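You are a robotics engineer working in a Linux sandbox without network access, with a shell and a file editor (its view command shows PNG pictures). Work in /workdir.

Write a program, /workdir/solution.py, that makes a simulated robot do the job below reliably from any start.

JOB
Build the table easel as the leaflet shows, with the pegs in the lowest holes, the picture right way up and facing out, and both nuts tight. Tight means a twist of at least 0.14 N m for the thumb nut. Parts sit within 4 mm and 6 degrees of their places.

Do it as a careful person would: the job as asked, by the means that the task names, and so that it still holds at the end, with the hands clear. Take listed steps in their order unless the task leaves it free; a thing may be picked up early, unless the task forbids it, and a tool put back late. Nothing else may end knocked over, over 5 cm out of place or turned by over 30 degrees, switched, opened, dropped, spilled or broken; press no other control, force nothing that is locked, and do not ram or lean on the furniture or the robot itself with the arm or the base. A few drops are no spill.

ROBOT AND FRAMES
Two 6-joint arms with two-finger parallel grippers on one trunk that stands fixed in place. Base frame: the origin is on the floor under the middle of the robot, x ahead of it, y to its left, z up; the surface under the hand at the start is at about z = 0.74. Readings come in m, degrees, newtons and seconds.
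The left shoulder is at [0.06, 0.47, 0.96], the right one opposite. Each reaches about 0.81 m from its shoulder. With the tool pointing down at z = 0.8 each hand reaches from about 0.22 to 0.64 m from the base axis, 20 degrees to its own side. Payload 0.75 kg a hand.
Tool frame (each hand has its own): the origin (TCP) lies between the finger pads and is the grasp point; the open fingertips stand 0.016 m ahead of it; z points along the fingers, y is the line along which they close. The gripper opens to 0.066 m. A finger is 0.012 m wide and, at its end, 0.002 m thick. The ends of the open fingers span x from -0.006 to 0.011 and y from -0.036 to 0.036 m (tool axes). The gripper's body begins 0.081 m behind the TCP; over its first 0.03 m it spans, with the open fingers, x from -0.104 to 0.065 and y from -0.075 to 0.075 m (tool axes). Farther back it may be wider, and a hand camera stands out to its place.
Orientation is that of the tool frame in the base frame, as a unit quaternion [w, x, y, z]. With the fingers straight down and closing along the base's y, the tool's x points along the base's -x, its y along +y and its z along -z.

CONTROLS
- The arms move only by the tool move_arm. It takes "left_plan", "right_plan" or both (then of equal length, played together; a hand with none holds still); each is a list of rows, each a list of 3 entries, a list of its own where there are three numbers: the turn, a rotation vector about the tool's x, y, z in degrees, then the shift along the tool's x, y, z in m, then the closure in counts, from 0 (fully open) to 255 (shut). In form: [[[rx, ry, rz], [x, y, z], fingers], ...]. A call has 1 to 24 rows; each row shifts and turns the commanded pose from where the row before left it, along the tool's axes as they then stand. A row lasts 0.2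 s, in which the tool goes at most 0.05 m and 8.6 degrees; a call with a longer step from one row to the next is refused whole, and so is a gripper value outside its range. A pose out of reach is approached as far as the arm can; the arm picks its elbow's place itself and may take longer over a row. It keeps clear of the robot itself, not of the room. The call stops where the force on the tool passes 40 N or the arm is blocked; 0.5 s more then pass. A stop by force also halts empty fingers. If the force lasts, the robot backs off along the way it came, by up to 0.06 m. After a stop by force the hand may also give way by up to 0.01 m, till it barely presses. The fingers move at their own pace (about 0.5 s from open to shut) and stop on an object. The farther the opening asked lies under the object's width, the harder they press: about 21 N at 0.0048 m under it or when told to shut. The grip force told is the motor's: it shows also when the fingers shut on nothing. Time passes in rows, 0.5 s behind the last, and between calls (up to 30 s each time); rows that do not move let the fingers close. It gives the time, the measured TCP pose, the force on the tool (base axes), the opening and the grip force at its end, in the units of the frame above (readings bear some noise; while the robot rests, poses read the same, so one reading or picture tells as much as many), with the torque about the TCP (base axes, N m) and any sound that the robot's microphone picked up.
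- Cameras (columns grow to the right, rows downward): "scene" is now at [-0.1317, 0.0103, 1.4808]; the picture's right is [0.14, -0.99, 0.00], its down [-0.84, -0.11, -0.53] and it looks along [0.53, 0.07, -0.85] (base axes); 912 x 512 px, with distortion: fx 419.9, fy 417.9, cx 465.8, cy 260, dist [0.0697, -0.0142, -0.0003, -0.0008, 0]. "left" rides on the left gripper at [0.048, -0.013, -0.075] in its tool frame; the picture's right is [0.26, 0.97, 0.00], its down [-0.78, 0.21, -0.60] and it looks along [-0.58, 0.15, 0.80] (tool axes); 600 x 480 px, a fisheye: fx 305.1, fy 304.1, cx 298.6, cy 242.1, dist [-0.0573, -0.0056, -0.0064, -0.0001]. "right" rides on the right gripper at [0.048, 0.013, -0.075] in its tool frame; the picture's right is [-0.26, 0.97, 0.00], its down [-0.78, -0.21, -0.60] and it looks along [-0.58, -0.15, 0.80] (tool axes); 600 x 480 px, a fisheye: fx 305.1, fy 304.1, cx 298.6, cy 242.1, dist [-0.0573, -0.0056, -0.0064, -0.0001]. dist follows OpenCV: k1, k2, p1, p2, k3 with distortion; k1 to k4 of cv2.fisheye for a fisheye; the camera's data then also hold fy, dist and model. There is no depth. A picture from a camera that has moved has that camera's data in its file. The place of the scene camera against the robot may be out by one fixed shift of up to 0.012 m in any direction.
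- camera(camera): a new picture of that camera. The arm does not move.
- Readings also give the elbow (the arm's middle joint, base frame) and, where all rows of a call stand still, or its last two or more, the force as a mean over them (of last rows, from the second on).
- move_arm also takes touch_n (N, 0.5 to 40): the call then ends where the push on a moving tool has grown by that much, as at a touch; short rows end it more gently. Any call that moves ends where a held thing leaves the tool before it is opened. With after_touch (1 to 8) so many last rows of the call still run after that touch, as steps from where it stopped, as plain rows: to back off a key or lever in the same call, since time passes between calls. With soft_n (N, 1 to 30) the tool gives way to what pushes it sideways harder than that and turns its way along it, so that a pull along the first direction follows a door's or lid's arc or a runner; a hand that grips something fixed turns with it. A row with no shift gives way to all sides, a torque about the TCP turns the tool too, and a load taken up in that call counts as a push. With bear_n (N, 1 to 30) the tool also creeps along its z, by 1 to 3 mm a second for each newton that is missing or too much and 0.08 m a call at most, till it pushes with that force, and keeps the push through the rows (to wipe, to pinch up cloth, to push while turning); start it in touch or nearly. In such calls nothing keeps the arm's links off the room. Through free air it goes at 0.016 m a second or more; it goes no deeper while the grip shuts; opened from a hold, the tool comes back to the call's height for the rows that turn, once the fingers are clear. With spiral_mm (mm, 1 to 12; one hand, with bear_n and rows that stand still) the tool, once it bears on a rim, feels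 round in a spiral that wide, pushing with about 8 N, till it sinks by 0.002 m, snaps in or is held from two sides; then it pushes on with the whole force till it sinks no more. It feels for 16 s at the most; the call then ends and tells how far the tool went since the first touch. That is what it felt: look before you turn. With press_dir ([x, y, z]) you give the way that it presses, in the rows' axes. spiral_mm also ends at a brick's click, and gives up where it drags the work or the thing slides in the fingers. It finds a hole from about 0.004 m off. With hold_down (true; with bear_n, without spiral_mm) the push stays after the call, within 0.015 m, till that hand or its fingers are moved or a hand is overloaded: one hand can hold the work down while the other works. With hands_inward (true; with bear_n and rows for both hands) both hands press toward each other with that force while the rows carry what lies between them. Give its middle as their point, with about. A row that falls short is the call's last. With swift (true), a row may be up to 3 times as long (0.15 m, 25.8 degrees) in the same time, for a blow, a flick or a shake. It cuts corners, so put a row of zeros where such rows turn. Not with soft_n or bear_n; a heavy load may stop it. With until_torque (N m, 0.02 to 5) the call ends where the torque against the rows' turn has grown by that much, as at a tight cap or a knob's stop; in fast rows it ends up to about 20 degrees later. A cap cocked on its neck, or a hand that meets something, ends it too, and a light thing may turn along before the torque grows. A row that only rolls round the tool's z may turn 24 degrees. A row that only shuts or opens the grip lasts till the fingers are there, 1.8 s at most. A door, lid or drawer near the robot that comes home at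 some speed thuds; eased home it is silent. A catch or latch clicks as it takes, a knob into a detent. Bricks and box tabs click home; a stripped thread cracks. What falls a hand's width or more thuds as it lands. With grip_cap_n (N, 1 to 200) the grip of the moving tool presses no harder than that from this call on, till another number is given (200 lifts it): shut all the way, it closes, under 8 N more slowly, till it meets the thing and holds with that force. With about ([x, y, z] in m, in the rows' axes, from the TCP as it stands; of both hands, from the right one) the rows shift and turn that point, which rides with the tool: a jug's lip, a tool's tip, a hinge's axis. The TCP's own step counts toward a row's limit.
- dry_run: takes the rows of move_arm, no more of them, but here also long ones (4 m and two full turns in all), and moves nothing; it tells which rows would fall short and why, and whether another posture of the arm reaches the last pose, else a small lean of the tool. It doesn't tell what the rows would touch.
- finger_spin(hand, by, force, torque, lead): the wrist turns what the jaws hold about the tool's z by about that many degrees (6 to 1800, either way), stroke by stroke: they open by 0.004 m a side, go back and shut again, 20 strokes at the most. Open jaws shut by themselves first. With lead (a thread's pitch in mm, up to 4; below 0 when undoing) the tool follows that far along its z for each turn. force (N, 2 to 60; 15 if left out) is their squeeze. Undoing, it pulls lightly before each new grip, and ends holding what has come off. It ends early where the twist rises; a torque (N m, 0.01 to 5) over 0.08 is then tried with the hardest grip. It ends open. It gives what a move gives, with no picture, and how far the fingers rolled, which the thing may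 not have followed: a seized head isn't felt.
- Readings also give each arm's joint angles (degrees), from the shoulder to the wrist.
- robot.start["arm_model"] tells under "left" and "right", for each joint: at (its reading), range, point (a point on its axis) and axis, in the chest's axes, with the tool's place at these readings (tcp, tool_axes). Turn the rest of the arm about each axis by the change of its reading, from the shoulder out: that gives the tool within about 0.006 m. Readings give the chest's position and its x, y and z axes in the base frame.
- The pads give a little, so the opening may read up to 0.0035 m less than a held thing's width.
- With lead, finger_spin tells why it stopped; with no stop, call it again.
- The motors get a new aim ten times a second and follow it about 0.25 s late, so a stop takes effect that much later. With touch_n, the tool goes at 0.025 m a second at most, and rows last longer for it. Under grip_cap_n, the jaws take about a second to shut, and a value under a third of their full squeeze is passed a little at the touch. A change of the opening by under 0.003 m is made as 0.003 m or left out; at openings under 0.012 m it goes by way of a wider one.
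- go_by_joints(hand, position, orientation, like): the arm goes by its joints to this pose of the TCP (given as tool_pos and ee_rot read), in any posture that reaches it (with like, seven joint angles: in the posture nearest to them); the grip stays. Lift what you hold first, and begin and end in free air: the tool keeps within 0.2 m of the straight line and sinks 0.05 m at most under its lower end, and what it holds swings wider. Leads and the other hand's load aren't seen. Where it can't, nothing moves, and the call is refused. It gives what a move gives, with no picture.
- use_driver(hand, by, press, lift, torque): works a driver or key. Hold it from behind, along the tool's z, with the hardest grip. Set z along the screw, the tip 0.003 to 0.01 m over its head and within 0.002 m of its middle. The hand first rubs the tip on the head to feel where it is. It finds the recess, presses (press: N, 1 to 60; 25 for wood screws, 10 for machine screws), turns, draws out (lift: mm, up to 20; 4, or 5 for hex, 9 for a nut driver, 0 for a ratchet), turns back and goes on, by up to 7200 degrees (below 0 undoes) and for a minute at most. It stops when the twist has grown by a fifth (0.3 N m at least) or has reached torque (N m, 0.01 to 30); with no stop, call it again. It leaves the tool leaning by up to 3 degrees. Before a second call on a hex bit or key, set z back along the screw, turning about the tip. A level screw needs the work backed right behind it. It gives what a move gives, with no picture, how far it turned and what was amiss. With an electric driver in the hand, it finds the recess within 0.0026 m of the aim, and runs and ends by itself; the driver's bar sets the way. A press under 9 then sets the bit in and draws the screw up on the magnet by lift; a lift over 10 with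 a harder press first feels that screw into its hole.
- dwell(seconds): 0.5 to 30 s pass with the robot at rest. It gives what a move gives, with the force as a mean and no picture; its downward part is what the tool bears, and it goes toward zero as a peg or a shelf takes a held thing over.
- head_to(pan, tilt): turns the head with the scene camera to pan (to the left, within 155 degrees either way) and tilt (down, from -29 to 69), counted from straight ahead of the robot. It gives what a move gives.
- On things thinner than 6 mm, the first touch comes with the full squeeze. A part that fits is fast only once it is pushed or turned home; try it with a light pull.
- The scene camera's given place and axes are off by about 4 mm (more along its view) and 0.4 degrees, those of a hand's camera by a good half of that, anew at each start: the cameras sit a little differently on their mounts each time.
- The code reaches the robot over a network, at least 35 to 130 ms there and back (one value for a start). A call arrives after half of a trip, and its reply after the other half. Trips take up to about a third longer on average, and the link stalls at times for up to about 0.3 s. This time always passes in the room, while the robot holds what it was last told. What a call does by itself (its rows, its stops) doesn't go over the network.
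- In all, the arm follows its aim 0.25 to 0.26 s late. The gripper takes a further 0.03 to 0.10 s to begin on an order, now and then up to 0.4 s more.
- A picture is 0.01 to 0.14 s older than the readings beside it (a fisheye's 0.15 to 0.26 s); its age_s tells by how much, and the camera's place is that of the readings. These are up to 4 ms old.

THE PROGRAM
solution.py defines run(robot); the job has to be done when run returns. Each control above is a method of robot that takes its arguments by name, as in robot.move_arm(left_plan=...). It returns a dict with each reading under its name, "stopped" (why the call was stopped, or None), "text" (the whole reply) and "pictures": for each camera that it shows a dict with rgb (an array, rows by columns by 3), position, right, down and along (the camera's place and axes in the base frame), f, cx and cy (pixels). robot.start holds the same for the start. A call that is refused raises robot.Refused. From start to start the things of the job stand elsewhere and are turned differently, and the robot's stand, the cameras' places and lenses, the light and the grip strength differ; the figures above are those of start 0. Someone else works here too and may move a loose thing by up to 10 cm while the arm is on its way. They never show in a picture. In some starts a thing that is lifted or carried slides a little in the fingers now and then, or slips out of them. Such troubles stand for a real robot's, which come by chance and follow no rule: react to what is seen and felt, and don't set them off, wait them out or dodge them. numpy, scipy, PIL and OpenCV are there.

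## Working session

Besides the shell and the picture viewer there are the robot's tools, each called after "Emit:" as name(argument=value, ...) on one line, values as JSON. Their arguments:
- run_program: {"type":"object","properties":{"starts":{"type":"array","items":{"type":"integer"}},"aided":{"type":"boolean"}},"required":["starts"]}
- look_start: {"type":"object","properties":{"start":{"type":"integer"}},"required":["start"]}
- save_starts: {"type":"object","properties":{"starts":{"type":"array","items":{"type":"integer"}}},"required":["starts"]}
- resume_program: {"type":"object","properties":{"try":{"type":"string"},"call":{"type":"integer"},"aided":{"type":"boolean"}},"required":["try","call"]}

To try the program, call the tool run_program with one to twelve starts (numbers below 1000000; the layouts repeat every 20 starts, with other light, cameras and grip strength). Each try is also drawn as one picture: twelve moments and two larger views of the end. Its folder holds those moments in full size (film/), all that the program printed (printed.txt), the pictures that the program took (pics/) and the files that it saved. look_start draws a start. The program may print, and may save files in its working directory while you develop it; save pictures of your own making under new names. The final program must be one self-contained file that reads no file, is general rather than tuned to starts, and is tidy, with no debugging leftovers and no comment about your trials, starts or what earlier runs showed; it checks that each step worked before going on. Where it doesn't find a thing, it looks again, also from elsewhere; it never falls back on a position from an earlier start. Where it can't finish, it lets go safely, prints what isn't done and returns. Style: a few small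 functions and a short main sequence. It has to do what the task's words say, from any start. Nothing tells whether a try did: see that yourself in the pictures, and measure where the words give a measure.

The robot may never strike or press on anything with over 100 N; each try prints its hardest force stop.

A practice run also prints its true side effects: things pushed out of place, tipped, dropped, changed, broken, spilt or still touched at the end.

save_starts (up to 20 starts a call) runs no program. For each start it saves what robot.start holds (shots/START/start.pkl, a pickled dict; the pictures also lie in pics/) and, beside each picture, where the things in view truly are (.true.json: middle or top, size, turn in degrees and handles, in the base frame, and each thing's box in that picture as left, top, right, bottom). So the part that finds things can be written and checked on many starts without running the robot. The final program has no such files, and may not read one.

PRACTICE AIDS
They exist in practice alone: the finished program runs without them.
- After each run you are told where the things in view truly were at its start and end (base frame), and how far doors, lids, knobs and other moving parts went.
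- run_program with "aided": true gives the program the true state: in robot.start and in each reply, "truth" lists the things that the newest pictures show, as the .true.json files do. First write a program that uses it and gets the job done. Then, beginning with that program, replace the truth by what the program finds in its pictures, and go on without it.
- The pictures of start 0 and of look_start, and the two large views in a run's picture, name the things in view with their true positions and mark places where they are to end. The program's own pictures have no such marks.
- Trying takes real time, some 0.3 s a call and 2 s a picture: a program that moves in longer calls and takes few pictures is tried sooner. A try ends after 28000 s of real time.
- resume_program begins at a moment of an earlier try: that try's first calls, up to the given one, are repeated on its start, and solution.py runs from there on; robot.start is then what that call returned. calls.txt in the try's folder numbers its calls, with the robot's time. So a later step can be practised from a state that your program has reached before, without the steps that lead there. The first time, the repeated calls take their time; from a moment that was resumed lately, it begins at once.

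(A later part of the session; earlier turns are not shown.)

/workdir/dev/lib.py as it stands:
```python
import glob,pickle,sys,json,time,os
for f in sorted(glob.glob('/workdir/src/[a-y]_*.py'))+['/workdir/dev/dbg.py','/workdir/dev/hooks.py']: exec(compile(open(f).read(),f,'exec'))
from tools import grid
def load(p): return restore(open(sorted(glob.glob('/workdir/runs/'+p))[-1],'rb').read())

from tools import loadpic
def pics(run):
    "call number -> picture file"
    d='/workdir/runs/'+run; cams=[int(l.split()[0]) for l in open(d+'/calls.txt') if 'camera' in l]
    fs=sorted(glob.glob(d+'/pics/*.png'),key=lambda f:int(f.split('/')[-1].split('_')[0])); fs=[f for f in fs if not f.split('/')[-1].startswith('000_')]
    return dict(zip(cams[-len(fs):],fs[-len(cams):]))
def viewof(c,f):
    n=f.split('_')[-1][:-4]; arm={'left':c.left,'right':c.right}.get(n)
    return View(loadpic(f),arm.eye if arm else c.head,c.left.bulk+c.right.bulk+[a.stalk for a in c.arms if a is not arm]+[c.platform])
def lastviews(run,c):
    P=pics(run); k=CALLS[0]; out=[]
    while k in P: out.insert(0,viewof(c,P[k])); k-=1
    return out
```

Emit:
run_program(starts=[4,6,8,9,10,11,12,16,18,19], aided=true)

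```text
start 4: the program ran to its end; ended at 1193 s after 587 calls; force stops 0; side effects: none; picture: runs/030_start4/film.png
truly, at the start (base frame, m): easel upright middle [0.428, 0.165, 0.769], turned -90.0 degrees; ledge peg middle [0.478, 0.343, 0.777], turned -90.0 degrees; easel upright middle [0.428, 0.215, 0.769], turned -90.0 degrees; ledge peg middle [0.478, 0.287, 0.777], turned -90.0 degrees; canvas ledge middle [0.343, -0.265, 0.761], turned -90.0 degrees; flower canvas middle [0.564, -0.265, 0.812], turned -90.0 degrees; canvas clamp bar middle [0.427, -0.265, 0.762], turned -90.0 degrees; easel head rail middle [0.499, -0.265, 0.764], turned -90.0 degrees; blue dipper pot middle [0.555, 0.362, 0.772], turned 139.0 degrees; thumb nut middle [0.421, 0.281, 0.756], turned 63.0 degrees; thumb nut middle [0.399, 0.387, 0.756], turned 0.0 degrees; easel base middle [0.469, 0.0, 0.776], turned -90.0 degrees; easel work board middle [0.439, 0.0, 0.764], turned -90.0 degrees; blue tray middle [0.699, -0.185, 0.752], turned -90.0 degrees
truly, at the end (base frame, m): easel upright middle [0.528, -0.236, 0.897], turned 96.0 degrees; ledge peg middle [0.454, 0.157, 0.775], turned -75.0 degrees; easel upright middle [0.515, -0.117, 0.897], turned 96.0 degrees; ledge peg middle [0.461, 0.102, 0.776], turned -76.0 degrees; canvas ledge middle [0.39, -0.458, 0.761], turned -84.0 degrees; flower canvas middle [0.614, -0.43, 0.812], turned -84.0 degrees; canvas clamp bar middle [0.475, -0.447, 0.762], turned -85.0 degrees; easel head rail middle [0.546, -0.439, 0.764], turned -85.0 degrees; blue dipper pot middle [0.411, -0.189, 0.779], turned 54.0 degrees; thumb nut middle [0.412, 0.088, 0.756], turned 70.0 degrees; thumb nut middle [0.378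, 0.189, 0.756], turned 7.0 degrees; painted red t-shirt middle [0.433, -0.641, 0.773], its own corners (two of the hem, then the upper outer ends) [[0.352, -0.643, 0.741], [0.425, -0.636, 0.741], [0.483, -0.727, 0.741], [0.391, -0.6, 0.747]], the middle of its top edge [0.52, -0.656, 0.745], 18% lying open; easel base middle [0.49, -0.18, 0.776], turned -84.0 degrees; easel work board middle [0.462, -0.186, 0.764], turned -84.0 degrees
[72 194s] ===== pot
[119 252s] ===== up0
[138 279s] !! stopped in row 9 (left hand): the held thing left the tool; the commanded pose is now the measured one
Trouble with an upright: the left arm fell short: stopped in row 9 (left hand): the held thing left the tool; the commanded pose is now the measured one.
[230 414s] ===== up1
[296 512s] ===== peg0
Trouble with a peg: the left arm does not reach.
Trouble with a peg: it is not to be found.
Trouble with a peg: it is not to be found.
Trouble with a peg: it is not to be found.
Trouble with a peg: it is not to be found.
Trouble with a peg: it is not to be found.
Trouble with a peg: it is not to be found.
[579 1177s] !! stopped in row 6 (left hand): the arm was blocked; the commanded pose is now the measured one
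Trouble with a peg: the left arm fell short: stopped in row 6 (left hand): the arm was blocked; the commanded pose is now the measured one.
Not done: a peg could not be put in
Not done: a peg is not in its place.
Not done: a peg is not in its place.
Not done: the ledge is not in its place.
Not done: the canvas is not in its place.
Not done: the clamp bar is not in its place.
Not done: the head rail is not in its place.
Not done: a thumb nut is not in its place.
Not done: a thumb nut is not in its place.
[587 1193s] done Mon Dec 28 12:37:12 2026

start 6: the program ran to its end; ended at 1177 s after 654 calls; force stops 0; side effects: none; picture: runs/030_start6/film.png
truly, at the start (base frame, m): easel upright middle [0.478, 0.115, 0.769], turned -90.0 degrees; ledge peg middle [0.528, 0.293, 0.777], turned -90.0 degrees; easel upright middle [0.478, 0.165, 0.769], turned -90.0 degrees; ledge peg middle [0.528, 0.237, 0.777], turned -90.0 degrees; canvas ledge middle [0.393, -0.315, 0.761], turned -90.0 degrees; flower canvas middle [0.614, -0.315, 0.812], turned -90.0 degrees; canvas clamp bar middle [0.477, -0.315, 0.762], turned -90.0 degrees; easel head rail middle [0.549, -0.315, 0.764], turned -90.0 degrees; blue dipper pot middle [0.373, 0.24, 0.772], turned 79.0 degrees; thumb nut middle [0.433, 0.239, 0.756], turned -18.0 degrees; thumb nut middle [0.346, 0.342, 0.756], turned -175.0 degrees; easel base middle [0.519, -0.05, 0.776], turned -90.0 degrees; easel work board middle [0.489, -0.05, 0.764], turned -90.0 degrees
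truly, at the end (base frame, m): easel upright middle [0.557, -0.111, 0.897], turned -89.0 degrees; ledge peg middle [0.528, 0.293, 0.776], turned -86.0 degrees; easel upright middle [0.554, 0.008, 0.897], turned 91.0 degrees; ledge peg middle [0.505, 0.147, 0.757], turned 145.0 degrees; canvas ledge middle [0.394, -0.315, 0.761], turned -90.0 degrees; flower canvas middle [0.614, -0.315, 0.812], turned -90.0 degrees; canvas clamp bar middle [0.478, -0.315, 0.762], turned -90.0 degrees; easel head rail middle [0.549, -0.315, 0.764], turned -90.0 degrees; blue dipper pot middle [0.445, -0.053, 0.779], turned 34.0 degrees; thumb nut middle [0.433, 0.239, 0.756], turned -18.0 degrees; thumb nut middle [0.346, 0.342, 0.756], turned -175.0 degrees; painted red t-shirt middle [0.477, -0.666, 0.772], its own corners (two of the hem, then the upper outer ends) [[0.398, -0.67, 0.741], [0.47, -0.662, 0.741], [0.526, -0.764, 0.741], [0.422, -0.589, 0.741]], the middle of its top edge [0.561, -0.688, 0.745], 21% lying open
[69 178s] ===== pot
[119 243s] ===== up0
[211 381s] ===== up1
[281 479s] ===== peg0
Trouble with a peg: the left arm does not reach.
Trouble with a peg: no grasp serves.
Trouble with a peg: it cannot be put down.
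Trouble with a peg: no grasp serves.
Trouble with a peg: no grasp serves.
Trouble with a peg: no grasp serves.
Trouble with a peg: it is not to be found.
Trouble with a peg: it has turned in the fingers.
Not done: a peg could not be put in
Not done: a peg is not in its place.
Not done: a peg is not in its place.
Not done: the ledge is not in its place.
Not done: the canvas is not in its place.
Not done: the clamp bar is not in its place.
Not done: the head rail is not in its place.
Not done: a thumb nut is not in its place.
Not done: a thumb nut is not in its place.
[654 1177s] done Mon Dec 28 12:36:38 2026

start 8: the program ran to its end; ended at 766 s after 420 calls; force stops 0; side effects: none; picture: runs/030_start8/film.png
truly, at the start (base frame, m): easel upright middle [0.328, 0.165, 0.769], turned -90.0 degrees; ledge peg middle [0.378, 0.343, 0.777], turned -90.0 degrees; easel upright middle [0.328, 0.215, 0.769], turned -90.0 degrees; ledge peg middle [0.378, 0.287, 0.777], turned -90.0 degrees; canvas ledge middle [0.243, -0.265, 0.761], turned -90.0 degrees; flower canvas middle [0.464, -0.265, 0.812], turned -90.0 degrees; canvas clamp bar middle [0.327, -0.265, 0.762], turned -90.0 degrees; easel head rail middle [0.399, -0.265, 0.764], turned -90.0 degrees; blue dipper pot middle [0.471, 0.411, 0.769], turned -144.0 degrees; thumb nut middle [0.323, 0.276, 0.756], turned -116.0 degrees; thumb nut middle [0.273, 0.384, 0.756], turned -69.0 degrees; easel base middle [0.369, 0.0, 0.776], turned -90.0 degrees; easel work board middle [0.339, 0.0, 0.764], turned -90.0 degrees; easel leaflet middle [0.651, 0.213, 0.873], turned -96.0 degrees
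truly, at the end (base frame, m): easel upright middle [0.401, -0.06, 0.897], turned 90.0 degrees; ledge peg middle [0.378, 0.343, 0.777], turned -89.0 degrees; easel upright middle [0.401, 0.06, 0.897], turned 90.0 degrees; ledge peg middle [0.31, 0.313, 0.757], turned -168.0 degrees; canvas ledge middle [0.243, -0.265, 0.761], turned -90.0 degrees; flower canvas middle [0.464, -0.265, 0.812], turned -90.0 degrees; canvas clamp bar middle [0.327, -0.265, 0.762], turned -90.0 degrees; easel head rail middle [0.399, -0.265, 0.764], turned -90.0 degrees; blue dipper pot middle [0.289, -0.001, 0.779], turned 145.0 degrees; thumb nut middle [0.321, 0.274, 0.756], turned -112.0 degrees; thumb nut middle [0.273, 0.384, 0.756], turned -69.0 degrees; painted red t-shirt middle [0.327, -0.616, 0.772], its own corners (two of the hem, then the upper outer ends) [[0.248, -0.62, 0.741], [0.32, -0.612, 0.741], [0.376, -0.714, 0.741], [0.272, -0.539, 0.741]], the middle of its top edge [0.411, -0.638, 0.745], 21% lying open
[72 195s] ===== pot
[126 265s] ===== up0
[199 366s] ===== up1
[259 470s] ===== peg0
Trouble with a peg: the fingers do not get at it.
Trouble with a peg: no grasp serves.
Trouble with a peg: it cannot be put down.
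Trouble with a peg: no grasp serves.
Trouble with a peg: it cannot be put down.
Trouble with a peg: no grasp serves.
Trouble with a peg: it cannot be put down.
Trouble with a peg: no grasp serves.
Not done: a peg could not be put in
Not done: a peg is not in its place.
Not done: a peg is not in its place.
Not done: the ledge is not in its place.
Not done: the canvas is not in its place.
Not done: the clamp bar is not in its place.
Not done: the head rail is not in its place.
Not done: a thumb nut is not in its place.
Not done: a thumb nut is not in its place.
[420 766s] done Mon Dec 28 12:28:39 2026

start 9: the program ran to its end; ended at 2921 s after 2001 calls; force stops 0; side effects: none; picture: runs/030_start9/film.png
truly, at the start (base frame, m): easel upright middle [0.478, 0.115, 0.769], turned -90.0 degrees; ledge peg middle [0.528, 0.293, 0.777], turned -90.0 degrees; easel upright middle [0.478, 0.165, 0.769], turned -90.0 degrees; ledge peg middle [0.528, 0.237, 0.777], turned -90.0 degrees; canvas ledge middle [0.393, -0.315, 0.761], turned -90.0 degrees; flower canvas middle [0.614, -0.315, 0.812], turned -90.0 degrees; canvas clamp bar middle [0.477, -0.315, 0.762], turned -90.0 degrees; easel head rail middle [0.549, -0.315, 0.764], turned -90.0 degrees; blue dipper pot middle [0.541, 0.363, 0.769], turned 85.0 degrees; thumb nut middle [0.349, 0.252, 0.756], turned -56.0 degrees; thumb nut middle [0.438, 0.275, 0.756], turned -124.0 degrees; easel base middle [0.519, -0.05, 0.776], turned -90.0 degrees; easel work board middle [0.489, -0.05, 0.764], turned -90.0 degrees
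truly, at the end (base frame, m): easel upright middle [0.557, -0.11, 0.897], turned -91.0 degrees; easel upright middle [0.56, 0.01, 0.897], turned 89.0 degrees; ledge peg middle [0.5, -0.069, 0.757], turned 29.0 degrees; canvas ledge middle [0.54, -0.05, 0.847], turned -92.0 degrees; flower canvas middle [0.545, -0.054, 0.914], turned -92.0 degrees; canvas clamp bar middle [0.563, -0.05, 0.979], turned -92.0 degrees; easel head rail middle [0.578, -0.05, 1.016], turned -91.0 degrees; blue dipper pot middle [0.447, -0.048, 0.779], turned 84.0 degrees; thumb nut middle [0.578, -0.11, 1.029], turned 155.0 degrees; thumb nut middle [0.581, 0.009, 1.029], turned 157.0 degrees; painted red t-shirt middle [0.477, -0.666, 0.772], its own corners (two of the hem, then the upper outer ends) [[0.398, -0.67, 0.741], [0.47, -0.662, 0.741], [0.526, -0.764, 0.741], [0.422, -0.589, 0.741]], the middle of its top edge [0.561, -0.688, 0.745], 21% lying open
[91 220s] ===== pot
[141 292s] ===== up0
[226 414s] ===== up1
[298 509s] ===== peg0
[371 607s] ===== peg1
[435 692s] ===== ledge
[544 851s] ===== canvas
[599 932s] ===== clamp
[656 1018s] ===== rail
[743 1157s] ===== nut0
[1221 1857s] ===== nut1
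[1903 2708s] ===== true Mon Dec 28 13:22:53 2026
Not done: a peg is not in its place.
[2001 2921s] done Mon Dec 28 13:27:37 2026

start 10: the program ran to its end; ended at 2673 s after 1585 calls; force stops 0; side effects: none; picture: runs/030_start10/film.png
truly, at the start (base frame, m): easel upright middle [0.378, 0.215, 0.769], turned -90.0 degrees; ledge peg middle [0.428, 0.393, 0.777], turned -90.0 degrees; easel upright middle [0.378, 0.265, 0.769], turned -90.0 degrees; ledge peg middle [0.428, 0.337, 0.777], turned -90.0 degrees; canvas ledge middle [0.293, -0.215, 0.761], turned -90.0 degrees; flower canvas middle [0.514, -0.215, 0.812], turned -90.0 degrees; canvas clamp bar middle [0.377, -0.215, 0.762], turned -90.0 degrees; easel head rail middle [0.452, -0.168, 0.763], turned 81.0 degrees; blue dipper pot middle [0.519, 0.387, 0.772], turned 41.0 degrees; thumb nut middle [0.258, 0.373, 0.756], turned 131.0 degrees; thumb nut middle [0.317, 0.44, 0.756], turned -170.0 degrees; easel base middle [0.419, 0.05, 0.776], turned -90.0 degrees; easel work board middle [0.389, 0.05, 0.764], turned -90.0 degrees; blue tray middle [0.649, -0.135, 0.752], turned -90.0 degrees; easel leaflet middle [0.694, 0.304, 0.873], turned -87.0 degrees
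truly, at the end (base frame, m): easel upright middle [0.475, -0.01, 0.897], turned 93.0 degrees; easel upright middle [0.467, 0.109, 0.897], turned 93.0 degrees; ledge peg middle [0.459, -0.012, 0.83], turned -79.0 degrees; canvas ledge middle [0.454, 0.048, 0.85], turned -86.0 degrees; flower canvas middle [0.458, 0.049, 0.917], turned -86.0 degrees; canvas clamp bar middle [0.476, 0.05, 0.983], turned -86.0 degrees; easel head rail middle [0.49, 0.05, 1.016], turned 94.0 degrees; blue dipper pot middle [0.36, 0.042, 0.779], turned -77.0 degrees; thumb nut middle [0.495, -0.009, 1.029], turned 105.0 degrees; thumb nut middle [0.487, 0.11, 1.029], turned 120.0 degrees; painted red t-shirt middle [0.377, -0.566, 0.772], its own corners (two of the hem, then the upper outer ends) [[0.298, -0.57, 0.741], [0.37, -0.562, 0.741], [0.426, -0.664, 0.741], [0.322, -0.489, 0.741]], the middle of its top edge [0.461, -0.588, 0.745], 21% lying open; fabric paint middle [0.374, -0.86, 0.831], turned -90.0 degrees
[72 195s] ===== pot
[120 262s] ===== up0
[181 346s] ===== up1
[239 438s] ===== peg0
Trouble with a peg: it binds.
Trouble with a peg: it binds.
Trouble with a peg: it cannot be put down.
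[443 748s] ===== peg1
[505 844s] ===== ledge
[580 961s] ===== canvas
[628 1033s] ===== clamp
[695 1138s] ===== rail
[746 1223s] ===== nut0
[1162 1835s] ===== nut1
[1424 2278s] ===== true Mon Dec 28 13:08:19 2026
[1585 2673s] done Mon Dec 28 13:15:47 2026

start 11: the program ran to its end; ended at 1745 s after 702 calls; force stops 0; side effects: easel ledge on the floor; picture: runs/030_start11/film.png
truly, at the start (base frame, m): easel upright middle [0.478, 0.115, 0.769], turned -90.0 degrees; ledge peg middle [0.528, 0.293, 0.777], turned -90.0 degrees; easel upright middle [0.478, 0.165, 0.769], turned -90.0 degrees; ledge peg middle [0.528, 0.237, 0.777], turned -90.0 degrees; canvas ledge middle [0.385, -0.332, 0.761], turned -104.0 degrees; flower canvas middle [0.614, -0.315, 0.812], turned -90.0 degrees; canvas clamp bar middle [0.477, -0.315, 0.762], turned -90.0 degrees; easel head rail middle [0.549, -0.315, 0.764], turned -90.0 degrees; blue dipper pot middle [0.596, 0.296, 0.772], turned 81.0 degrees; thumb nut middle [0.373, 0.219, 0.756], turned -52.0 degrees; thumb nut middle [0.481, 0.258, 0.756], turned -157.0 degrees; easel base middle [0.519, -0.05, 0.776], turned -90.0 degrees; easel work board middle [0.489, -0.05, 0.764], turned -90.0 degrees; blue tray middle [0.749, -0.235, 0.752], turned -90.0 degrees
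truly, at the end (base frame, m): easel upright middle [0.555, -0.112, 0.897], turned -90.0 degrees; ledge peg middle [0.538, 0.008, 0.83], turned -85.0 degrees; easel upright middle [0.555, 0.008, 0.897], turned 90.0 degrees; ledge peg middle [0.539, -0.112, 0.83], turned -78.0 degrees; canvas ledge middle [0.233, -0.295, 0.012], turned -16.0 degrees; flower canvas middle [0.614, -0.315, 0.812], turned -90.0 degrees; canvas clamp bar middle [0.477, -0.315, 0.762], turned -90.0 degrees; easel head rail middle [0.549, -0.315, 0.764], turned -90.0 degrees; blue dipper pot middle [0.444, -0.052, 0.779], turned 7.0 degrees; thumb nut middle [0.373, 0.219, 0.756], turned -52.0 degrees; thumb nut middle [0.481, 0.258, 0.756], turned -157.0 degrees; painted red t-shirt middle [0.477, -0.666, 0.772], its own corners (two of the hem, then the upper outer ends) [[0.398, -0.67, 0.741], [0.47, -0.662, 0.741], [0.526, -0.764, 0.741], [0.422, -0.589, 0.741]], the middle of its top edge [0.561, -0.688, 0.745], 21% lying open
[76 193s] ===== pot
[129 262s] ===== up0
[217 390s] ===== up1
[284 480s] ===== peg0
[357 568s] ===== peg1
[426 670s] ===== ledge
[450 734s] !! stopped in row 5 (right hand): the held thing left the tool; the commanded pose is now the measured one
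Trouble with the ledge: the right arm fell short: stopped in row 5 (right hand): the held thing left the tool; the commanded pose is now the measured one.
Trouble with the ledge: it is not to be found.
Trouble with the ledge: it is not to be found.
Trouble with the ledge: it is not to be found.
Trouble with the ledge: it is not to be found.
Trouble with the ledge: it is not to be found.
Trouble with the ledge: it is not to be found.
Trouble with the ledge: it is not to be found.
Not done: the ledge could not be put in
Not done: the ledge is not in its place.
Not done: the canvas is not in its place.
Not done: the clamp bar is not in its place.
Not done: the head rail is not in its place.
Not done: a thumb nut is not in its place.
Not done: a thumb nut is not in its place.
[702 1745s] done Mon Dec 28 12:51:18 2026

start 12: the program ran to its end; ended at 3030 s after 2058 calls; force stops 0; side effects: none; picture: runs/030_start12/film.png
truly, at the start (base frame, m): easel upright middle [0.478, 0.165, 0.769], turned -90.0 degrees; ledge peg middle [0.528, 0.343, 0.777], turned -90.0 degrees; easel upright middle [0.478, 0.215, 0.769], turned -90.0 degrees; ledge peg middle [0.528, 0.287, 0.777], turned -90.0 degrees; canvas ledge middle [0.361, -0.217, 0.761], turned -92.0 degrees; flower canvas middle [0.614, -0.265, 0.812], turned -90.0 degrees; canvas clamp bar middle [0.477, -0.265, 0.762], turned -90.0 degrees; easel head rail middle [0.538, -0.222, 0.764], turned 90.0 degrees; blue dipper pot middle [0.574, 0.393, 0.772], turned -16.0 degrees; thumb nut middle [0.503, 0.261, 0.756], turned 141.0 degrees; thumb nut middle [0.438, 0.317, 0.756], turned 31.0 degrees; easel base middle [0.519, 0.0, 0.776], turned -90.0 degrees; easel work board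 middle [0.489, 0.0, 0.764], turned -90.0 degrees
truly, at the end (base frame, m): easel upright middle [0.568, -0.054, 0.897], turned -98.0 degrees; easel upright middle [0.584, 0.065, 0.897], turned 82.0 degrees; canvas ledge middle [0.559, 0.008, 0.85], turned -98.0 degrees; flower canvas middle [0.564, 0.008, 0.917], turned -97.0 degrees; canvas clamp bar middle [0.581, 0.005, 0.983], turned -97.0 degrees; easel head rail middle [0.595, 0.003, 1.016], turned 83.0 degrees; blue dipper pot middle [0.465, 0.02, 0.779], turned -66.0 degrees; thumb nut middle [0.589, -0.057, 1.029], turned -44.0 degrees; thumb nut middle [0.604, 0.062, 1.03], turned 165.0 degrees; painted red t-shirt middle [0.477, -0.616, 0.772], its own corners (two of the hem, then the upper outer ends) [[0.398, -0.62, 0.741], [0.47, -0.612, 0.741], [0.526, -0.714, 0.741], [0.422, -0.539, 0.741]], the middle of its top edge [0.561, -0.638, 0.745], 21% lying open
[78 202s] ===== pot
Trouble with the pot: it is not where it was.
[164 329s] ===== up0
[253 464s] ===== up1
[323 549s] ===== peg0
[391 645s] ===== peg1
[462 743s] ===== ledge
[563 898s] ===== canvas
Trouble with the canvas: it is not where it was.
[654 1054s] ===== clamp
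[750 1209s] ===== rail
[811 1295s] ===== nut0
Trouble with a thumb nut: the base is not where it was.
[1456 2136s] ===== nut1
[1898 2703s] ===== true Mon Dec 28 13:16:50 2026
Not done: a peg is not in its place.
Not done: a peg is not in its place.
[2058 3030s] done Mon Dec 28 13:23:18 2026

start 16: the program ran to its end; ended at 3353 s after 2147 calls; force stops 0; side effects: none; picture: runs/030_start16/film.png
truly, at the start (base frame, m): easel upright middle [0.478, 0.115, 0.769], turned -90.0 degrees; ledge peg middle [0.528, 0.293, 0.777], turned -90.0 degrees; easel upright middle [0.478, 0.165, 0.769], turned -90.0 degrees; ledge peg middle [0.528, 0.237, 0.777], turned -90.0 degrees; canvas ledge middle [0.393, -0.315, 0.761], turned -90.0 degrees; flower canvas middle [0.614, -0.315, 0.812], turned -90.0 degrees; canvas clamp bar middle [0.477, -0.315, 0.762], turned -90.0 degrees; easel head rail middle [0.549, -0.315, 0.764], turned -90.0 degrees; blue dipper pot middle [0.553, 0.344, 0.772], turned 102.0 degrees; thumb nut middle [0.364, 0.234, 0.756], turned 100.0 degrees; thumb nut middle [0.491, 0.336, 0.756], turned 146.0 degrees; easel base middle [0.519, -0.05, 0.776], turned -90.0 degrees; easel work board middle [0.489, -0.05, 0.764], turned -90.0 degrees
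truly, at the end (base frame, m): easel upright middle [0.588, -0.094, 0.897], turned -82.0 degrees; ledge peg middle [0.556, 0.023, 0.83], turned -63.0 degrees; easel upright middle [0.572, 0.025, 0.897], turned 98.0 degrees; ledge peg middle [0.534, -0.092, 0.77], turned -102.0 degrees; canvas ledge middle [0.562, -0.037, 0.847], turned -83.0 degrees; flower canvas middle [0.568, -0.042, 0.914], turned -83.0 degrees; canvas clamp bar middle [0.585, -0.034, 0.98], turned -83.0 degrees; easel head rail middle [0.598, -0.033, 1.016], turned -81.0 degrees; blue dipper pot middle [0.469, -0.05, 0.779], turned 157.0 degrees; thumb nut middle [0.592, 0.027, 1.029], turned -103.0 degrees; thumb nut middle [0.608, -0.091, 1.029], turned -127.0 degrees; painted red t-shirt middle [0.477, -0.666, 0.772], its own corners (two of the hem, then the upper outer ends) [[0.398, -0.67, 0.741], [0.47, -0.662, 0.741], [0.526, -0.764, 0.741], [0.422, -0.589, 0.741]], the middle of its top edge [0.561, -0.688, 0.745], 21% lying open
[72 204s] ===== pot
[127 277s] ===== up0
[222 419s] ===== up1
[278 501s] ===== peg0
Trouble with a peg: it cannot be put in as it is held.
[354 614s] ===== peg1
[453 731s] ===== ledge
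[558 920s] ===== canvas
[614 1004s] ===== clamp
[685 1101s] ===== rail
[772 1257s] ===== nut0
[1175 1873s] ===== nut1
[1867 2760s] ===== true Mon Dec 28 13:21:47 2026
[2147 3353s] done Mon Dec 28 13:35:12 2026

start 18: the program ran to its end; ended at 2666 s after 1763 calls; force stops 0; side effects: none; picture: runs/030_start18/film.png
truly, at the start (base frame, m): easel upright middle [0.478, 0.115, 0.769], turned -90.0 degrees; ledge peg middle [0.528, 0.293, 0.777], turned -90.0 degrees; easel upright middle [0.478, 0.165, 0.769], turned -90.0 degrees; ledge peg middle [0.528, 0.237, 0.777], turned -90.0 degrees; canvas ledge middle [0.393, -0.315, 0.761], turned -90.0 degrees; flower canvas middle [0.614, -0.315, 0.812], turned -90.0 degrees; canvas clamp bar middle [0.477, -0.315, 0.762], turned -90.0 degrees; easel head rail middle [0.576, -0.32, 0.755], turned 92.0 degrees; blue dipper pot middle [0.485, 0.346, 0.772], turned -131.0 degrees; thumb nut middle [0.362, 0.202, 0.756], turned 83.0 degrees; thumb nut middle [0.373, 0.252, 0.756], turned 60.0 degrees; easel base middle [0.519, -0.05, 0.776], turned -90.0 degrees; easel work board middle [0.489, -0.05, 0.764], turned -90.0 degrees
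truly, at the end (base frame, m): easel upright middle [0.566, -0.101, 0.897], turned -88.0 degrees; ledge peg middle [0.545, 0.018, 0.83], turned -60.0 degrees; easel upright middle [0.561, 0.018, 0.897], turned 92.0 degrees; ledge peg middle [0.537, -0.101, 0.831], turned -89.0 degrees; canvas ledge middle [0.546, -0.042, 0.85], turned -88.0 degrees; flower canvas middle [0.551, -0.043, 0.917], turned -88.0 degrees; canvas clamp bar middle [0.569, -0.041, 0.982], turned -88.0 degrees; easel head rail middle [0.583, -0.041, 1.016], turned 92.0 degrees; blue dipper pot middle [0.452, -0.046, 0.779], turned -99.0 degrees; thumb nut middle [0.582, 0.019, 1.029], turned -94.0 degrees; thumb nut middle [0.586, -0.1, 1.029], turned 4.0 degrees; painted red t-shirt middle [0.477, -0.666, 0.772], its own corners (two of the hem, then the upper outer ends) [[0.398, -0.67, 0.741], [0.47, -0.662, 0.741], [0.526, -0.764, 0.741], [0.422, -0.589, 0.741]], the middle of its top edge [0.561, -0.688, 0.745], 21% lying open
[70 184s] ===== pot
[119 250s] ===== up0
[223 400s] ===== up1
[285 486s] ===== peg0
Trouble with a peg: it cannot be put in as it is held.
[372 615s] ===== peg1
[433 696s] ===== ledge
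Trouble with the ledge: it is not where it was.
[551 890s] ===== canvas
[606 968s] ===== clamp
[663 1048s] ===== rail
[757 1195s] ===== nut0
[1173 1827s] ===== nut1
[1663 2463s] ===== true Mon Dec 28 13:14:31 2026
Not done: a peg is not in its place.
[1763 2666s] done Mon Dec 28 13:18:39 2026

start 19: the program ran to its end; ended at 3496 s after 2213 calls; force stops 0; side effects: none; picture: runs/030_start19/film.png
truly, at the start (base frame, m): easel upright middle [0.328, 0.165, 0.769], turned -90.0 degrees; ledge peg middle [0.378, 0.343, 0.777], turned -90.0 degrees; easel upright middle [0.328, 0.215, 0.769], turned -90.0 degrees; ledge peg middle [0.378, 0.287, 0.777], turned -90.0 degrees; canvas ledge middle [0.243, -0.265, 0.761], turned -90.0 degrees; flower canvas middle [0.464, -0.265, 0.812], turned -90.0 degrees; canvas clamp bar middle [0.327, -0.265, 0.762], turned -90.0 degrees; easel head rail middle [0.399, -0.265, 0.764], turned -90.0 degrees; blue dipper pot middle [0.235, 0.355, 0.772], turned -100.0 degrees; thumb nut middle [0.33, 0.268, 0.756], turned -33.0 degrees; thumb nut middle [0.342, 0.39, 0.756], turned 84.0 degrees; easel base middle [0.369, 0.0, 0.776], turned -90.0 degrees; easel work board middle [0.339, 0.0, 0.764], turned -90.0 degrees; blue tray middle [0.599, -0.185, 0.752], turned -90.0 degrees; easel leaflet middle [0.668, 0.18, 0.873], turned -100.0 degrees
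truly, at the end (base frame, m): easel upright middle [0.354, -0.047, 0.897], turned 83.0 degrees; easel upright middle [0.368, 0.071, 0.897], turned 83.0 degrees; ledge peg middle [0.322, -0.044, 0.83], turned -95.0 degrees; canvas ledge middle [0.343, 0.014, 0.849], turned -97.0 degrees; flower canvas middle [0.348, 0.013, 0.916], turned -97.0 degrees; canvas clamp bar middle [0.366, 0.011, 0.982], turned -97.0 degrees; easel head rail middle [0.38, 0.009, 1.016], turned -97.0 degrees; blue dipper pot middle [0.25, 0.027, 0.779], turned -1.0 degrees; thumb nut middle [0.374, -0.05, 1.029], turned 55.0 degrees; thumb nut middle [0.388, 0.069, 1.029], turned 116.0 degrees; painted red t-shirt middle [0.327, -0.616, 0.772], its own corners (two of the hem, then the upper outer ends) [[0.248, -0.62, 0.741], [0.32, -0.612, 0.741], [0.376, -0.714, 0.741], [0.272, -0.539, 0.741]], the middle of its top edge [0.411, -0.638, 0.745], 21% lying open
[68 178s] ===== pot
[118 244s] ===== up0
[175 326s] ===== up1
[230 420s] ===== peg0
Trouble with a peg: the fingers do not get at it.
Trouble with a peg: the fingers do not get at it.
Trouble with a peg: the fingers do not get at it.
[470 841s] ===== peg1
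[532 939s] ===== ledge
[635 1124s] ===== canvas
[687 1204s] ===== clamp
[748 1292s] ===== rail
Trouble with the head rail: the base is not where it was.
[825 1432s] ===== nut0
[1096 1903s] !! stopped in row 3 (right hand): the held thing left the tool; the commanded pose is now the measured one
Trouble with a thumb nut: the right arm fell short: stopped in row 3 (right hand): the held thing left the tool; the commanded pose is now the measured one.
[1177 2031s] !! stopped in row 3 (right hand): the held thing left the tool; the commanded pose is now the measured one
Trouble with a thumb nut: the right arm fell short: stopped in row 3 (right hand): the held thing left the tool; the commanded pose is now the measured one.
[1259 2158s] !! stopped in row 1 (right hand): the held thing left the tool; the commanded pose is now the measured one
Trouble with a thumb nut: the right arm fell short: stopped in row 1 (right hand): the held thing left the tool; the commanded pose is now the measured one.
[1323 2261s] ===== nut1
Trouble with a thumb nut: it does not go in.
Trouble with a thumb nut: it does not go in.
[2144 3334s] ===== true Mon Dec 28 13:40:13 2026
Trouble with truing up: there is no room to push.
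Not done: a peg is not in its place.
[2211 3496s] done Mon Dec 28 13:42:35 2026
```

```bash
cd /workdir/runs; for s in 6 8 19 4; do echo "=== $s"; sed -n '/===== peg0/,$p' 030_start$s/log.txt | grep -v "    at \|    fk " | head -34 | cut -c1-190; done
```

```text
=== 6
[281 479s] ===== peg0 Mon Dec 28 12:22:56 2026 cpu 112 rss 285
[281 479s] plan peg0 19.538402617078745 [('left', array([-3.,  0.,  8.]), array([-0.7,  0. , -0.7]))]
[290 502s] look ['l'] peg0 0.84
[294 505s] look ['l'] peg0 0.81
[303 514s] look ['l'] peg0 0.84
[315 542s] look ['l', 'r'] base 0.84 pot 0.78 up0 0.96 up1 0.77 peg0 0.88
[315 542s]    seen 39.3 [ 3.2  -0.16] [ 1.65 -1.28 -0.15] base [29.81 -0.08 -0.  ]
[319 545s] look ['l', 'r'] base 0.83 pot 0.84 up0 0.95 up1 0.77 peg0 0.82
[319 545s]    seen 30.3 [-1.04  1.3 ] [-0.34 -0.07  0.13] base [29.94  0.04  0.01]
[330 555s] look ['l', 'r'] base 0.81 pot 0.78 up0 0.95 up1 0.78 peg0 0.83
[330 555s]    seen 23.5 [-1.11  0.04] [ 2.64 -4.21 -0.59] base [29.84  0.04 -0.03]
[334 558s] look ['l', 'r'] base 0.77 pot 0.69 up0 0.94 up1 0.78 peg0 0.70
[334 558s]    seen 24.6 [-3.62 -0.1 ] [ 2.97 -4.79  0.58] base [29.81 -0.36  0.1 ]
[344 567s] look ['l', 'r'] base 0.81 pot 0.79 up0 0.92 up1 0.77 peg0 0.80
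[344 567s]    seen 27.3 [ 3.78 -0.8 ] [ 1.36 -1.78  0.6 ] base [30.3  -0.22  0.02]
[355 576s] look ['l', 'r'] base 0.80 pot 0.80 up0 0.94 up1 0.68 peg0 0.77
[355 576s]    seen 23.6 [-0.86 -0.08] [ 2.25 -3.77 -0.06] base [30.19 -0.12  0.08]
[359 579s] look ['l', 'r'] base 0.82 pot 0.78 up0 0.92 up1 0.60 peg0 0.68
[359 579s]    seen 18.6 [-0.8  -0.72] [ 2.99 -4.16  0.17] base [30.33 -0.12  0.13]
[363 583s] look ['l', 'r'] base 0.87 pot 0.87 up0 0.78 up1 0.60 peg0 0.80
[363 583s]    seen 16.7 [ 1.26 -1.11] [-3.21  3.74  3.22] base [32.75 -2.25  0.83]
[367 587s] look ['l', 'r'] base 0.82 pot 0.83 up0 0.89 up1 0.60 peg0 0.78
[367 587s]    seen 10.6 [-3.   -1.52] [-1.99  2.7  -0.35] base [32.68 -2.27  0.87]
[371 590s] look ['l', 'r'] base 0.82 pot 0.87 up0 0.89 up1 0.60 peg0 0.74
[371 590s]    seen 8.5 [-3.08 -4.12] [-4.45  2.92  1.64] base [33.73 -2.86  1.13]
[375 594s] look ['l', 'r'] base 0.82 pot 0.86 up0 0.87 up1 0.60 peg0 0.76
[375 594s]    seen 6.0 [-1.51 -3.72] [-6.63  4.95  2.08] base [34.9  -2.26  1.52]
[379 597s] look ['l', 'r'] base 0.81 pot 0.84 up0 0.89 up1 0.60 peg0 0.86
[379 597s]    seen 1.9 [-1.33 -0.76] [-3.08  2.64  2.85] base [34.97 -2.29  1.5 ]
[380 601s] TROUBLE the left arm does not reach
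[394 620s] look ['l', 'r'] peg0 0.80
[397 629s] TROUBLE no grasp serves
[406 642s] look ['l', 'r'] peg0 0.75
[408 649s] TROUBLE it cannot be put down
=== 8
[259 470s] ===== peg0 Mon Dec 28 12:22:54 2026 cpu 113 rss 316
[259 470s] plan peg0 35.08685821574485 [('left', array([-4.,  0., 11.]), array([-1.,  0., -0.])), ('right', array([-0.,  1.,  7.]), array([-0.1,  0.2, -1. ]))]
[268 496s] look ['l'] peg0 0.80
[271 498s] look ['l'] peg0 0.70
[279 510s] look ['l'] peg0 0.73
[291 540s] look ['r', 'l'] peg0 0.86
[297 545s] look ['r', 'l'] peg0 0.92
[303 552s] TROUBLE the fingers do not get at it
[318 576s] look ['l', 'r'] peg0 0.86
[321 585s] TROUBLE no grasp serves
[331 599s] look ['l', 'r'] peg0 0.78
[334 608s] TROUBLE it cannot be put down
[344 622s] look ['l', 'r'] peg0 0.75
[347 632s] TROUBLE no grasp serves
[357 648s] look ['l', 'r'] peg0 0.75
[360 658s] TROUBLE it cannot be put down
[370 671s] look ['l', 'r'] peg0 0.73
[373 680s] TROUBLE no grasp serves
[383 695s] look ['l', 'r'] peg0 0.82
[386 704s] TROUBLE it cannot be put down
[396 718s] look ['l', 'r'] peg0 0.71
[399 729s] TROUBLE no grasp serves
[399 729s] GAVE UP a peg could not be put in
[407 748s] look ['l'] peg0 0.89
[419 766s]   end pot [ 0.48 -0.6   0.49 -0.5  -0.36  0.47]
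[419 766s]   end up0 [-0.16 -0.01  0.03  0.04  0.7  -0.74]
[419 766s]   end up1 [-0.24  0.12  0.16  0.07  0.55 -0.18]
[419 766s]   end peg0 [-73.77 386.53  66.94 -74.54 -41.71  24.52]
[419 766s]   end peg1 [-55.11 283.99   0.74   1.31 -13.64   0.12]
[419 766s]   end ledge [-122.74 -265.48 -108.41    0.29   -9.07   -0.15]
[419 766s]   end canvas [ 103.74 -266.09  -92.37    0.01   -9.06    0.07]
[419 766s]   end clamp [ -43.89 -265.36 -229.24   -0.     -8.54   -0.26]
[419 766s]   end rail [  19.05 -265.85 -253.09   -0.04   -9.15   -0.21]
[419 766s]   end nut0 [ -58.87  336.08 -286.38    0.18   -8.3     0.48]
=== 19
[230 420s] ===== peg0 Mon Dec 28 12:22:39 2026 cpu 111 rss 291
[230 420s] plan peg0 33.60643766045616 [('left', array([-4.,  0., 11.]), array([-1.,  0., -0.])), ('right', array([-0.,  1.,  7.]), array([-0.1,  0.2, -1. ]))]
[239 443s] look ['l'] peg0 0.79
[242 446s] look ['l'] peg0 0.80
[248 455s] look ['l'] peg0 0.85
[261 491s] look ['r', 'l'] peg0 0.81
[266 495s] look ['r', 'l'] peg0 0.77
[272 502s] TROUBLE the fingers do not get at it
[287 528s] look ['l', 'r'] peg0 0.72
[290 539s] plan peg0 26.14351322751604 [('left', array([-6., -0., 12.]), array([-1. , -0. ,  0.1])), ('right', array([-0.,  1.,  7.]), array([-0.1,  0.2, -1. ]))]
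[302 570s] look ['r', 'l'] peg0 0.81
[308 576s] look ['r', 'l'] peg0 0.81
[314 583s] TROUBLE the fingers do not get at it
[327 609s] look ['l', 'r'] peg0 0.76
[335 632s] look ['l'] peg0 0.83
[357 671s] look ['l', 'r'] peg0 0.85
[357 671s] plan peg0 20.540771606121805 [('left', array([-4.,  0., 10.]), array([-1. ,  0. , -0.3]))]
[366 696s] look ['l'] peg0 0.76
[369 700s] look ['l'] peg0 0.77
[375 706s] TROUBLE the fingers do not get at it
[395 742s] look ['l', 'r'] peg0 0.70
[395 742s] plan peg0 18.933302306296476 [('left', array([-3.,  0.,  9.]), array([-0.9,  0. , -0.5]))]
[403 761s] look ['l'] peg0 0.88
[408 766s] look ['l'] peg0 0.82
[419 778s] look ['l'] peg0 0.89
[429 800s] look ['l', 'r'] base 0.85 pot 0.77 up0 0.93 up1 0.84 peg0 0.84
[429 800s]    seen 40.7 [ 8.08 -1.91] [ 4.17 -5.77  0.13] base [30.36 -0.64  0.08]
[434 806s] look ['l', 'r'] base 0.84 pot 0.81 up0 0.92 up1 0.84 peg0 0.83
[434 806s]    seen 30.8 [ 0.4  -1.89] [ 0.64 -0.16 -0.52] base [30.26 -0.54  0.1 ]
[445 816s] look ['l', 'r'] base 0.83 pot 0.88 up0 0.90 up1 0.86 peg0 0.78
[445 816s]    seen 19.8 [-1.16 -0.19] [ 0.55 -1.7  -1.32] base [30.25 -0.73  0.15]
[449 819s] look ['l', 'r'] base 0.85 pot 0.86 up0 0.91 up1 0.93 peg0 0.79
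[449 819s]    seen 14.9 [-0.64 -0.24] [-0.48 -0.6  -0.44] base [30.28 -0.61  0.09]
[453 823s] look ['l', 'r'] base 0.80 pot 0.78 up0 0.93 up1 0.87 peg0 0.82
=== 4
[296 512s] ===== peg0 Mon Dec 28 12:23:07 2026 cpu 123 rss 312
[296 512s] plan peg0 31.55017553290584 [('left', array([-3., -1.,  9.]), array([-0.8, -0.2, -0.5]))]
[306 543s] look ['l'] peg0 0.84
[306 543s] TROUBLE the left arm does not reach
[324 576s] look ['l', 'r'] peg0 0.64
[333 596s] look ['l'] 
[337 603s] look ['l'] 
[337 603s] locate peg0 0.66 [ 58.72 171.21   5.35 -62.3   65.65  62.62]
[341 613s] look ['l'] 
[341 613s] locate peg0 0.66 [ 61.27 227.28   5.75  62.86  61.05 -87.75]
[346 625s] look ['l'] 
[346 625s] locate peg0 0.66 [-27.4  278.94   4.25  11.01  49.64  -5.51]
[350 634s] look ['l'] 
[350 634s] locate peg0 0.66 [ 60.68 201.42   5.63 -57.49  47.12  87.79]
[355 649s] look ['l'] 
[355 649s] locate peg0 0.66 [ 57.94 408.27  -5.4  -11.11  72.36   6.66]
[355 649s] TROUBLE it is not to be found
[366 674s] look ['l'] 
[372 688s] look ['l'] 
[372 688s] locate peg0 0.66 [-78.03 214.92   8.61  63.32  44.1  -43.87]
[376 698s] look ['l'] 
[376 698s] locate peg0 0.66 [  21.5   280.34    3.73   38.8    48.54 -102.16]
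[382 718s] look ['l'] 
[382 718s] locate peg0 0.66 [ 31.07 344.35   0.34 -70.97  52.56  99.82]
[388 738s] look ['l'] 
[388 738s] locate peg0 0.66 [ 49.91 365.7    2.73 -79.37  86.73  96.7 ]
[394 755s] look ['l'] 
[394 755s] locate peg0 0.66 [-98.46 405.95   3.03  -2.44  80.78  15.38]
[394 755s] TROUBLE it is not to be found
[404 773s] look ['l'] 
[408 780s] look ['l'] 
[408 780s] locate peg0 0.66 [ 58.25 164.6   10.43  66.12  18.59 -47.27]
[412 789s] look ['l'] 
[412 789s] locate peg0 0.66 [  2.36 157.41   4.4   16.8  100.2  -18.56]
```

```bash
cd /workdir/runs; sed -n '/===== up0/,/===== peg0/p' 030_start4/log.txt | grep -v "    at \|    fk " | cut -c1-170 | head -70; cat ../dev/lk.py ../dev/lz.py
```

```text
[119 252s] ===== up0 Mon Dec 28 12:16:43 2026 cpu 61 rss 312
[119 252s] plan up0 16.500730136755443 [('left', array([ -5.,   0., 134.]), array([-1. ,  0. , -0.3]))]
[127 267s] look ['l'] up0 0.92
[131 271s] look ['l'] up0 0.93
[138 279s] !! stopped in row 9 (left hand): the held thing left the tool; the commanded pose is now the measured one ['stopped in row 9 (left hand): the held thing left t
[138 279s] TROUBLE the left arm fell short: stopped in row 9 (left hand): the held thing left the tool; the commanded pose is now the measured one
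[150 298s] look ['l'] 
[155 307s] look ['l'] 
[155 307s] locate up0 0.87 [ 123.95  167.17   19.8   125.68   -1.49 -125.93]
[155 307s] plan up0 16.95505011452991 [('left', array([  5.,   0., 134.]), array([ 1. ,  0. , -0.3]))]
[161 334s] look ['l'] up0 0.81
[167 339s] look ['l'] up0 0.87
[178 350s] look ['l'] up0 0.86
[189 380s] look ['l', 'r'] base 0.76 pot 0.88 up0 0.90
[189 380s]    seen 40.3 [-2.4  -1.04] [0.62 1.17 0.06] base [29.31  0.18  0.16]
[198 386s] look ['l', 'r'] base 0.77 pot 0.86 up0 0.87
[198 386s]    seen 37.3 [-0.84  0.22] [0.22 0.46 0.73] base [29.37  0.04  0.1 ]
[208 394s] look ['l', 'r'] base 0.81 pot 0.90 up0 0.88
[208 394s]    seen 39.4 [ 0.58 -2.16] [ 0.15 -0.32  0.04] base [29.31 -0.33  0.12]
[213 398s] look ['l', 'r'] base 0.74 pot 0.88 up0 0.88
[213 398s]    seen 32.4 [-0.06 -0.26] [ 0.44 -0.13  0.  ] base [29.4  -0.37  0.06]
[217 401s] look ['l', 'r'] base 0.74 pot 0.85 up0 0.87
[217 401s]    seen 28.3 [ 0.38 -0.11] [-0.3  -0.13  0.41] base [29.49 -0.69 -0.02]
[221 405s] look ['l', 'r'] base 0.75 pot 0.84 up0 0.87
[221 405s]    seen 11.0 [ 0.41 -0.21] [-0.6  -0.28 -0.09] base [29.52 -0.82 -0.07]
[225 409s] look ['l', 'r'] base 0.77 pot 0.85 up0 0.88
[225 409s]    seen -0.0 [ 0.33 -0.3 ] [ 0.13 -0.06 -0.45] base [29.52 -0.86 -0.01]
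[230 414s] look ['l', 'r'] base 0.75 pot 0.84 up0 0.82
[230 414s] final 0.1 [-0.05 -0.28  0.  ] [ 0.18  0.8  -0.11] base [29.55 -0.93  0.2   0.02 -0.03  0.07]
[230 414s] ===== up1 Mon Dec 28 12:20:45 2026 cpu 101 rss 312
[230 414s] plan up1 9.126133842605814 [('left', array([ -5.,   0., 134.]), array([-1. ,  0. , -0.3]))]
[239 436s] look ['l'] up1 0.83
[243 440s] look ['l'] up1 0.91
[254 450s] look ['l'] up1 0.79
[267 488s] look ['l', 'r'] base 0.79 pot 0.87 up0 0.89 up1 0.93
[267 488s]    seen 46.1 [-0.63 -2.05] [ 0.18  0.48 -0.25] base [30.09  0.13 -0.03]
[272 492s] look ['l', 'r'] base 0.78 pot 0.84 up0 0.87 up1 0.93
[272 492s]    seen 43.1 [ 0.1  -1.11] [-0.42  0.05 -0.14] base [30.04  0.23 -0.03]
[279 497s] look ['l', 'r'] base 0.79 pot 0.83 up0 0.90 up1 0.93
[279 497s]    seen 28.0 [-0.47  0.  ] [ 0.18  0.18 -0.27] base [30.16  0.25  0.03]
[283 501s] look ['l', 'r'] base 0.78 pot 0.83 up0 0.88 up1 0.93
[283 501s]    seen 17.5 [-0.38  0.09] [0.12 0.35 0.03] base [30.18  0.15 -0.07]
[287 504s] look ['l', 'r'] base 0.77 pot 0.85 up0 0.92 up1 0.94
[287 504s]    seen 1.5 [-0.22  0.03] [-0.12  0.06 -0.14] base [30.06  0.09 -0.04]
[291 507s] look ['l', 'r'] base 0.78 pot 0.84 up0 0.87 up1 0.93
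[291 507s]    seen -0.2 [-0.05 -0.22] [-0.03 -0.05 -1.23] base [30.08  0.05 -0.06]
[296 512s] look ['l', 'r'] base 0.77 pot 0.80 up0 0.93 up1 0.90
[296 512s] final -0.0 [-0.37 -0.43 -0.  ] [ 0.02  0.59 -0.22] base [29.92  0.07  0.14  0.01 -0.02 -0.11]
[296 512s] ===== peg0 Mon Dec 28 12:23:07 2026 cpu 123 rss 312
import cv2,sys,numpy as np
from tools import grid
run=sys.argv[1]; s=float(sys.argv[2])
ims=[]
for k in map(int,sys.argv[3:]):
    im=cv2.imread('/workdir/runs/%s/look_%04d.jpg'%(run,k))
    for j in range(im.shape[1]//900):
        i=cv2.resize(im[:,j*900:j*900+900],None,fx=s,fy=s,interpolation=cv2.INTER_AREA); cv2.putText(i,str(k),(4,20),0,.7,(0,255,0),2); ims.append(i)
cv2.imwrite('/workdir/v/a.png',grid(ims,max(1,int(1850/ims[0].shape[1]))))
"lz.py RUN part half calls... : raw and overlay crops round a part at the looks ending at these calls"
from lib import *
run,nm,half=sys.argv[1],sys.argv[2],int(sys.argv[3]); P_=pics(run); out=[]
pres=sorted(int(f[-8:-4]) for f in glob.glob('/workdir/runs/%s/pre_*.pkl'%run))
for call in map(int,sys.argv[4:]):
    k0=max(p for p in pres if p<call); c=restore(open('/workdir/runs/%s/pre_%04d.pkl'%(run,k0),'rb').read()); arms,groups=c.extra
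    part={v:k for k,v in names(c).items()}[nm]; ov=cv2.imread('/workdir/runs/%s/look_%04d.jpg'%(run,call))
    for j,a in enumerate(arms):
        v=viewof(c,P_[k0+1+j]); u=v.project(at(part.T,part.shape.middle)[None])[0]; u=np.clip(u,half,v.size-half).astype(int)
        raw=v.picture['rgb'][u[1]-half:u[1]+half,u[0]-half:u[0]+half,::-1][::-1,::-1]
        raw=(255*(raw/255.)**0.6).astype(np.uint8)
        o=ov[:,j*900:j*900+900][::-1,::-1]; o=o[int((u[1]-half)*1.5):int((u[1]+half)*1.5),int((u[0]-half)*1.5):int((u[0]+half)*1.5)][::-1,::-1]
        for im in (raw,o):
            im=cv2.resize(np.ascontiguousarray(im),(300,300),interpolation=cv2.INTER_CUBIC); cv2.putText(im,'%d %s'%(call,a.name[0]),(4,16),0,.5,(0,255,0),1); out.append(im)
cv2.imwrite('/workdir/v/a.png',grid(out,6))
```

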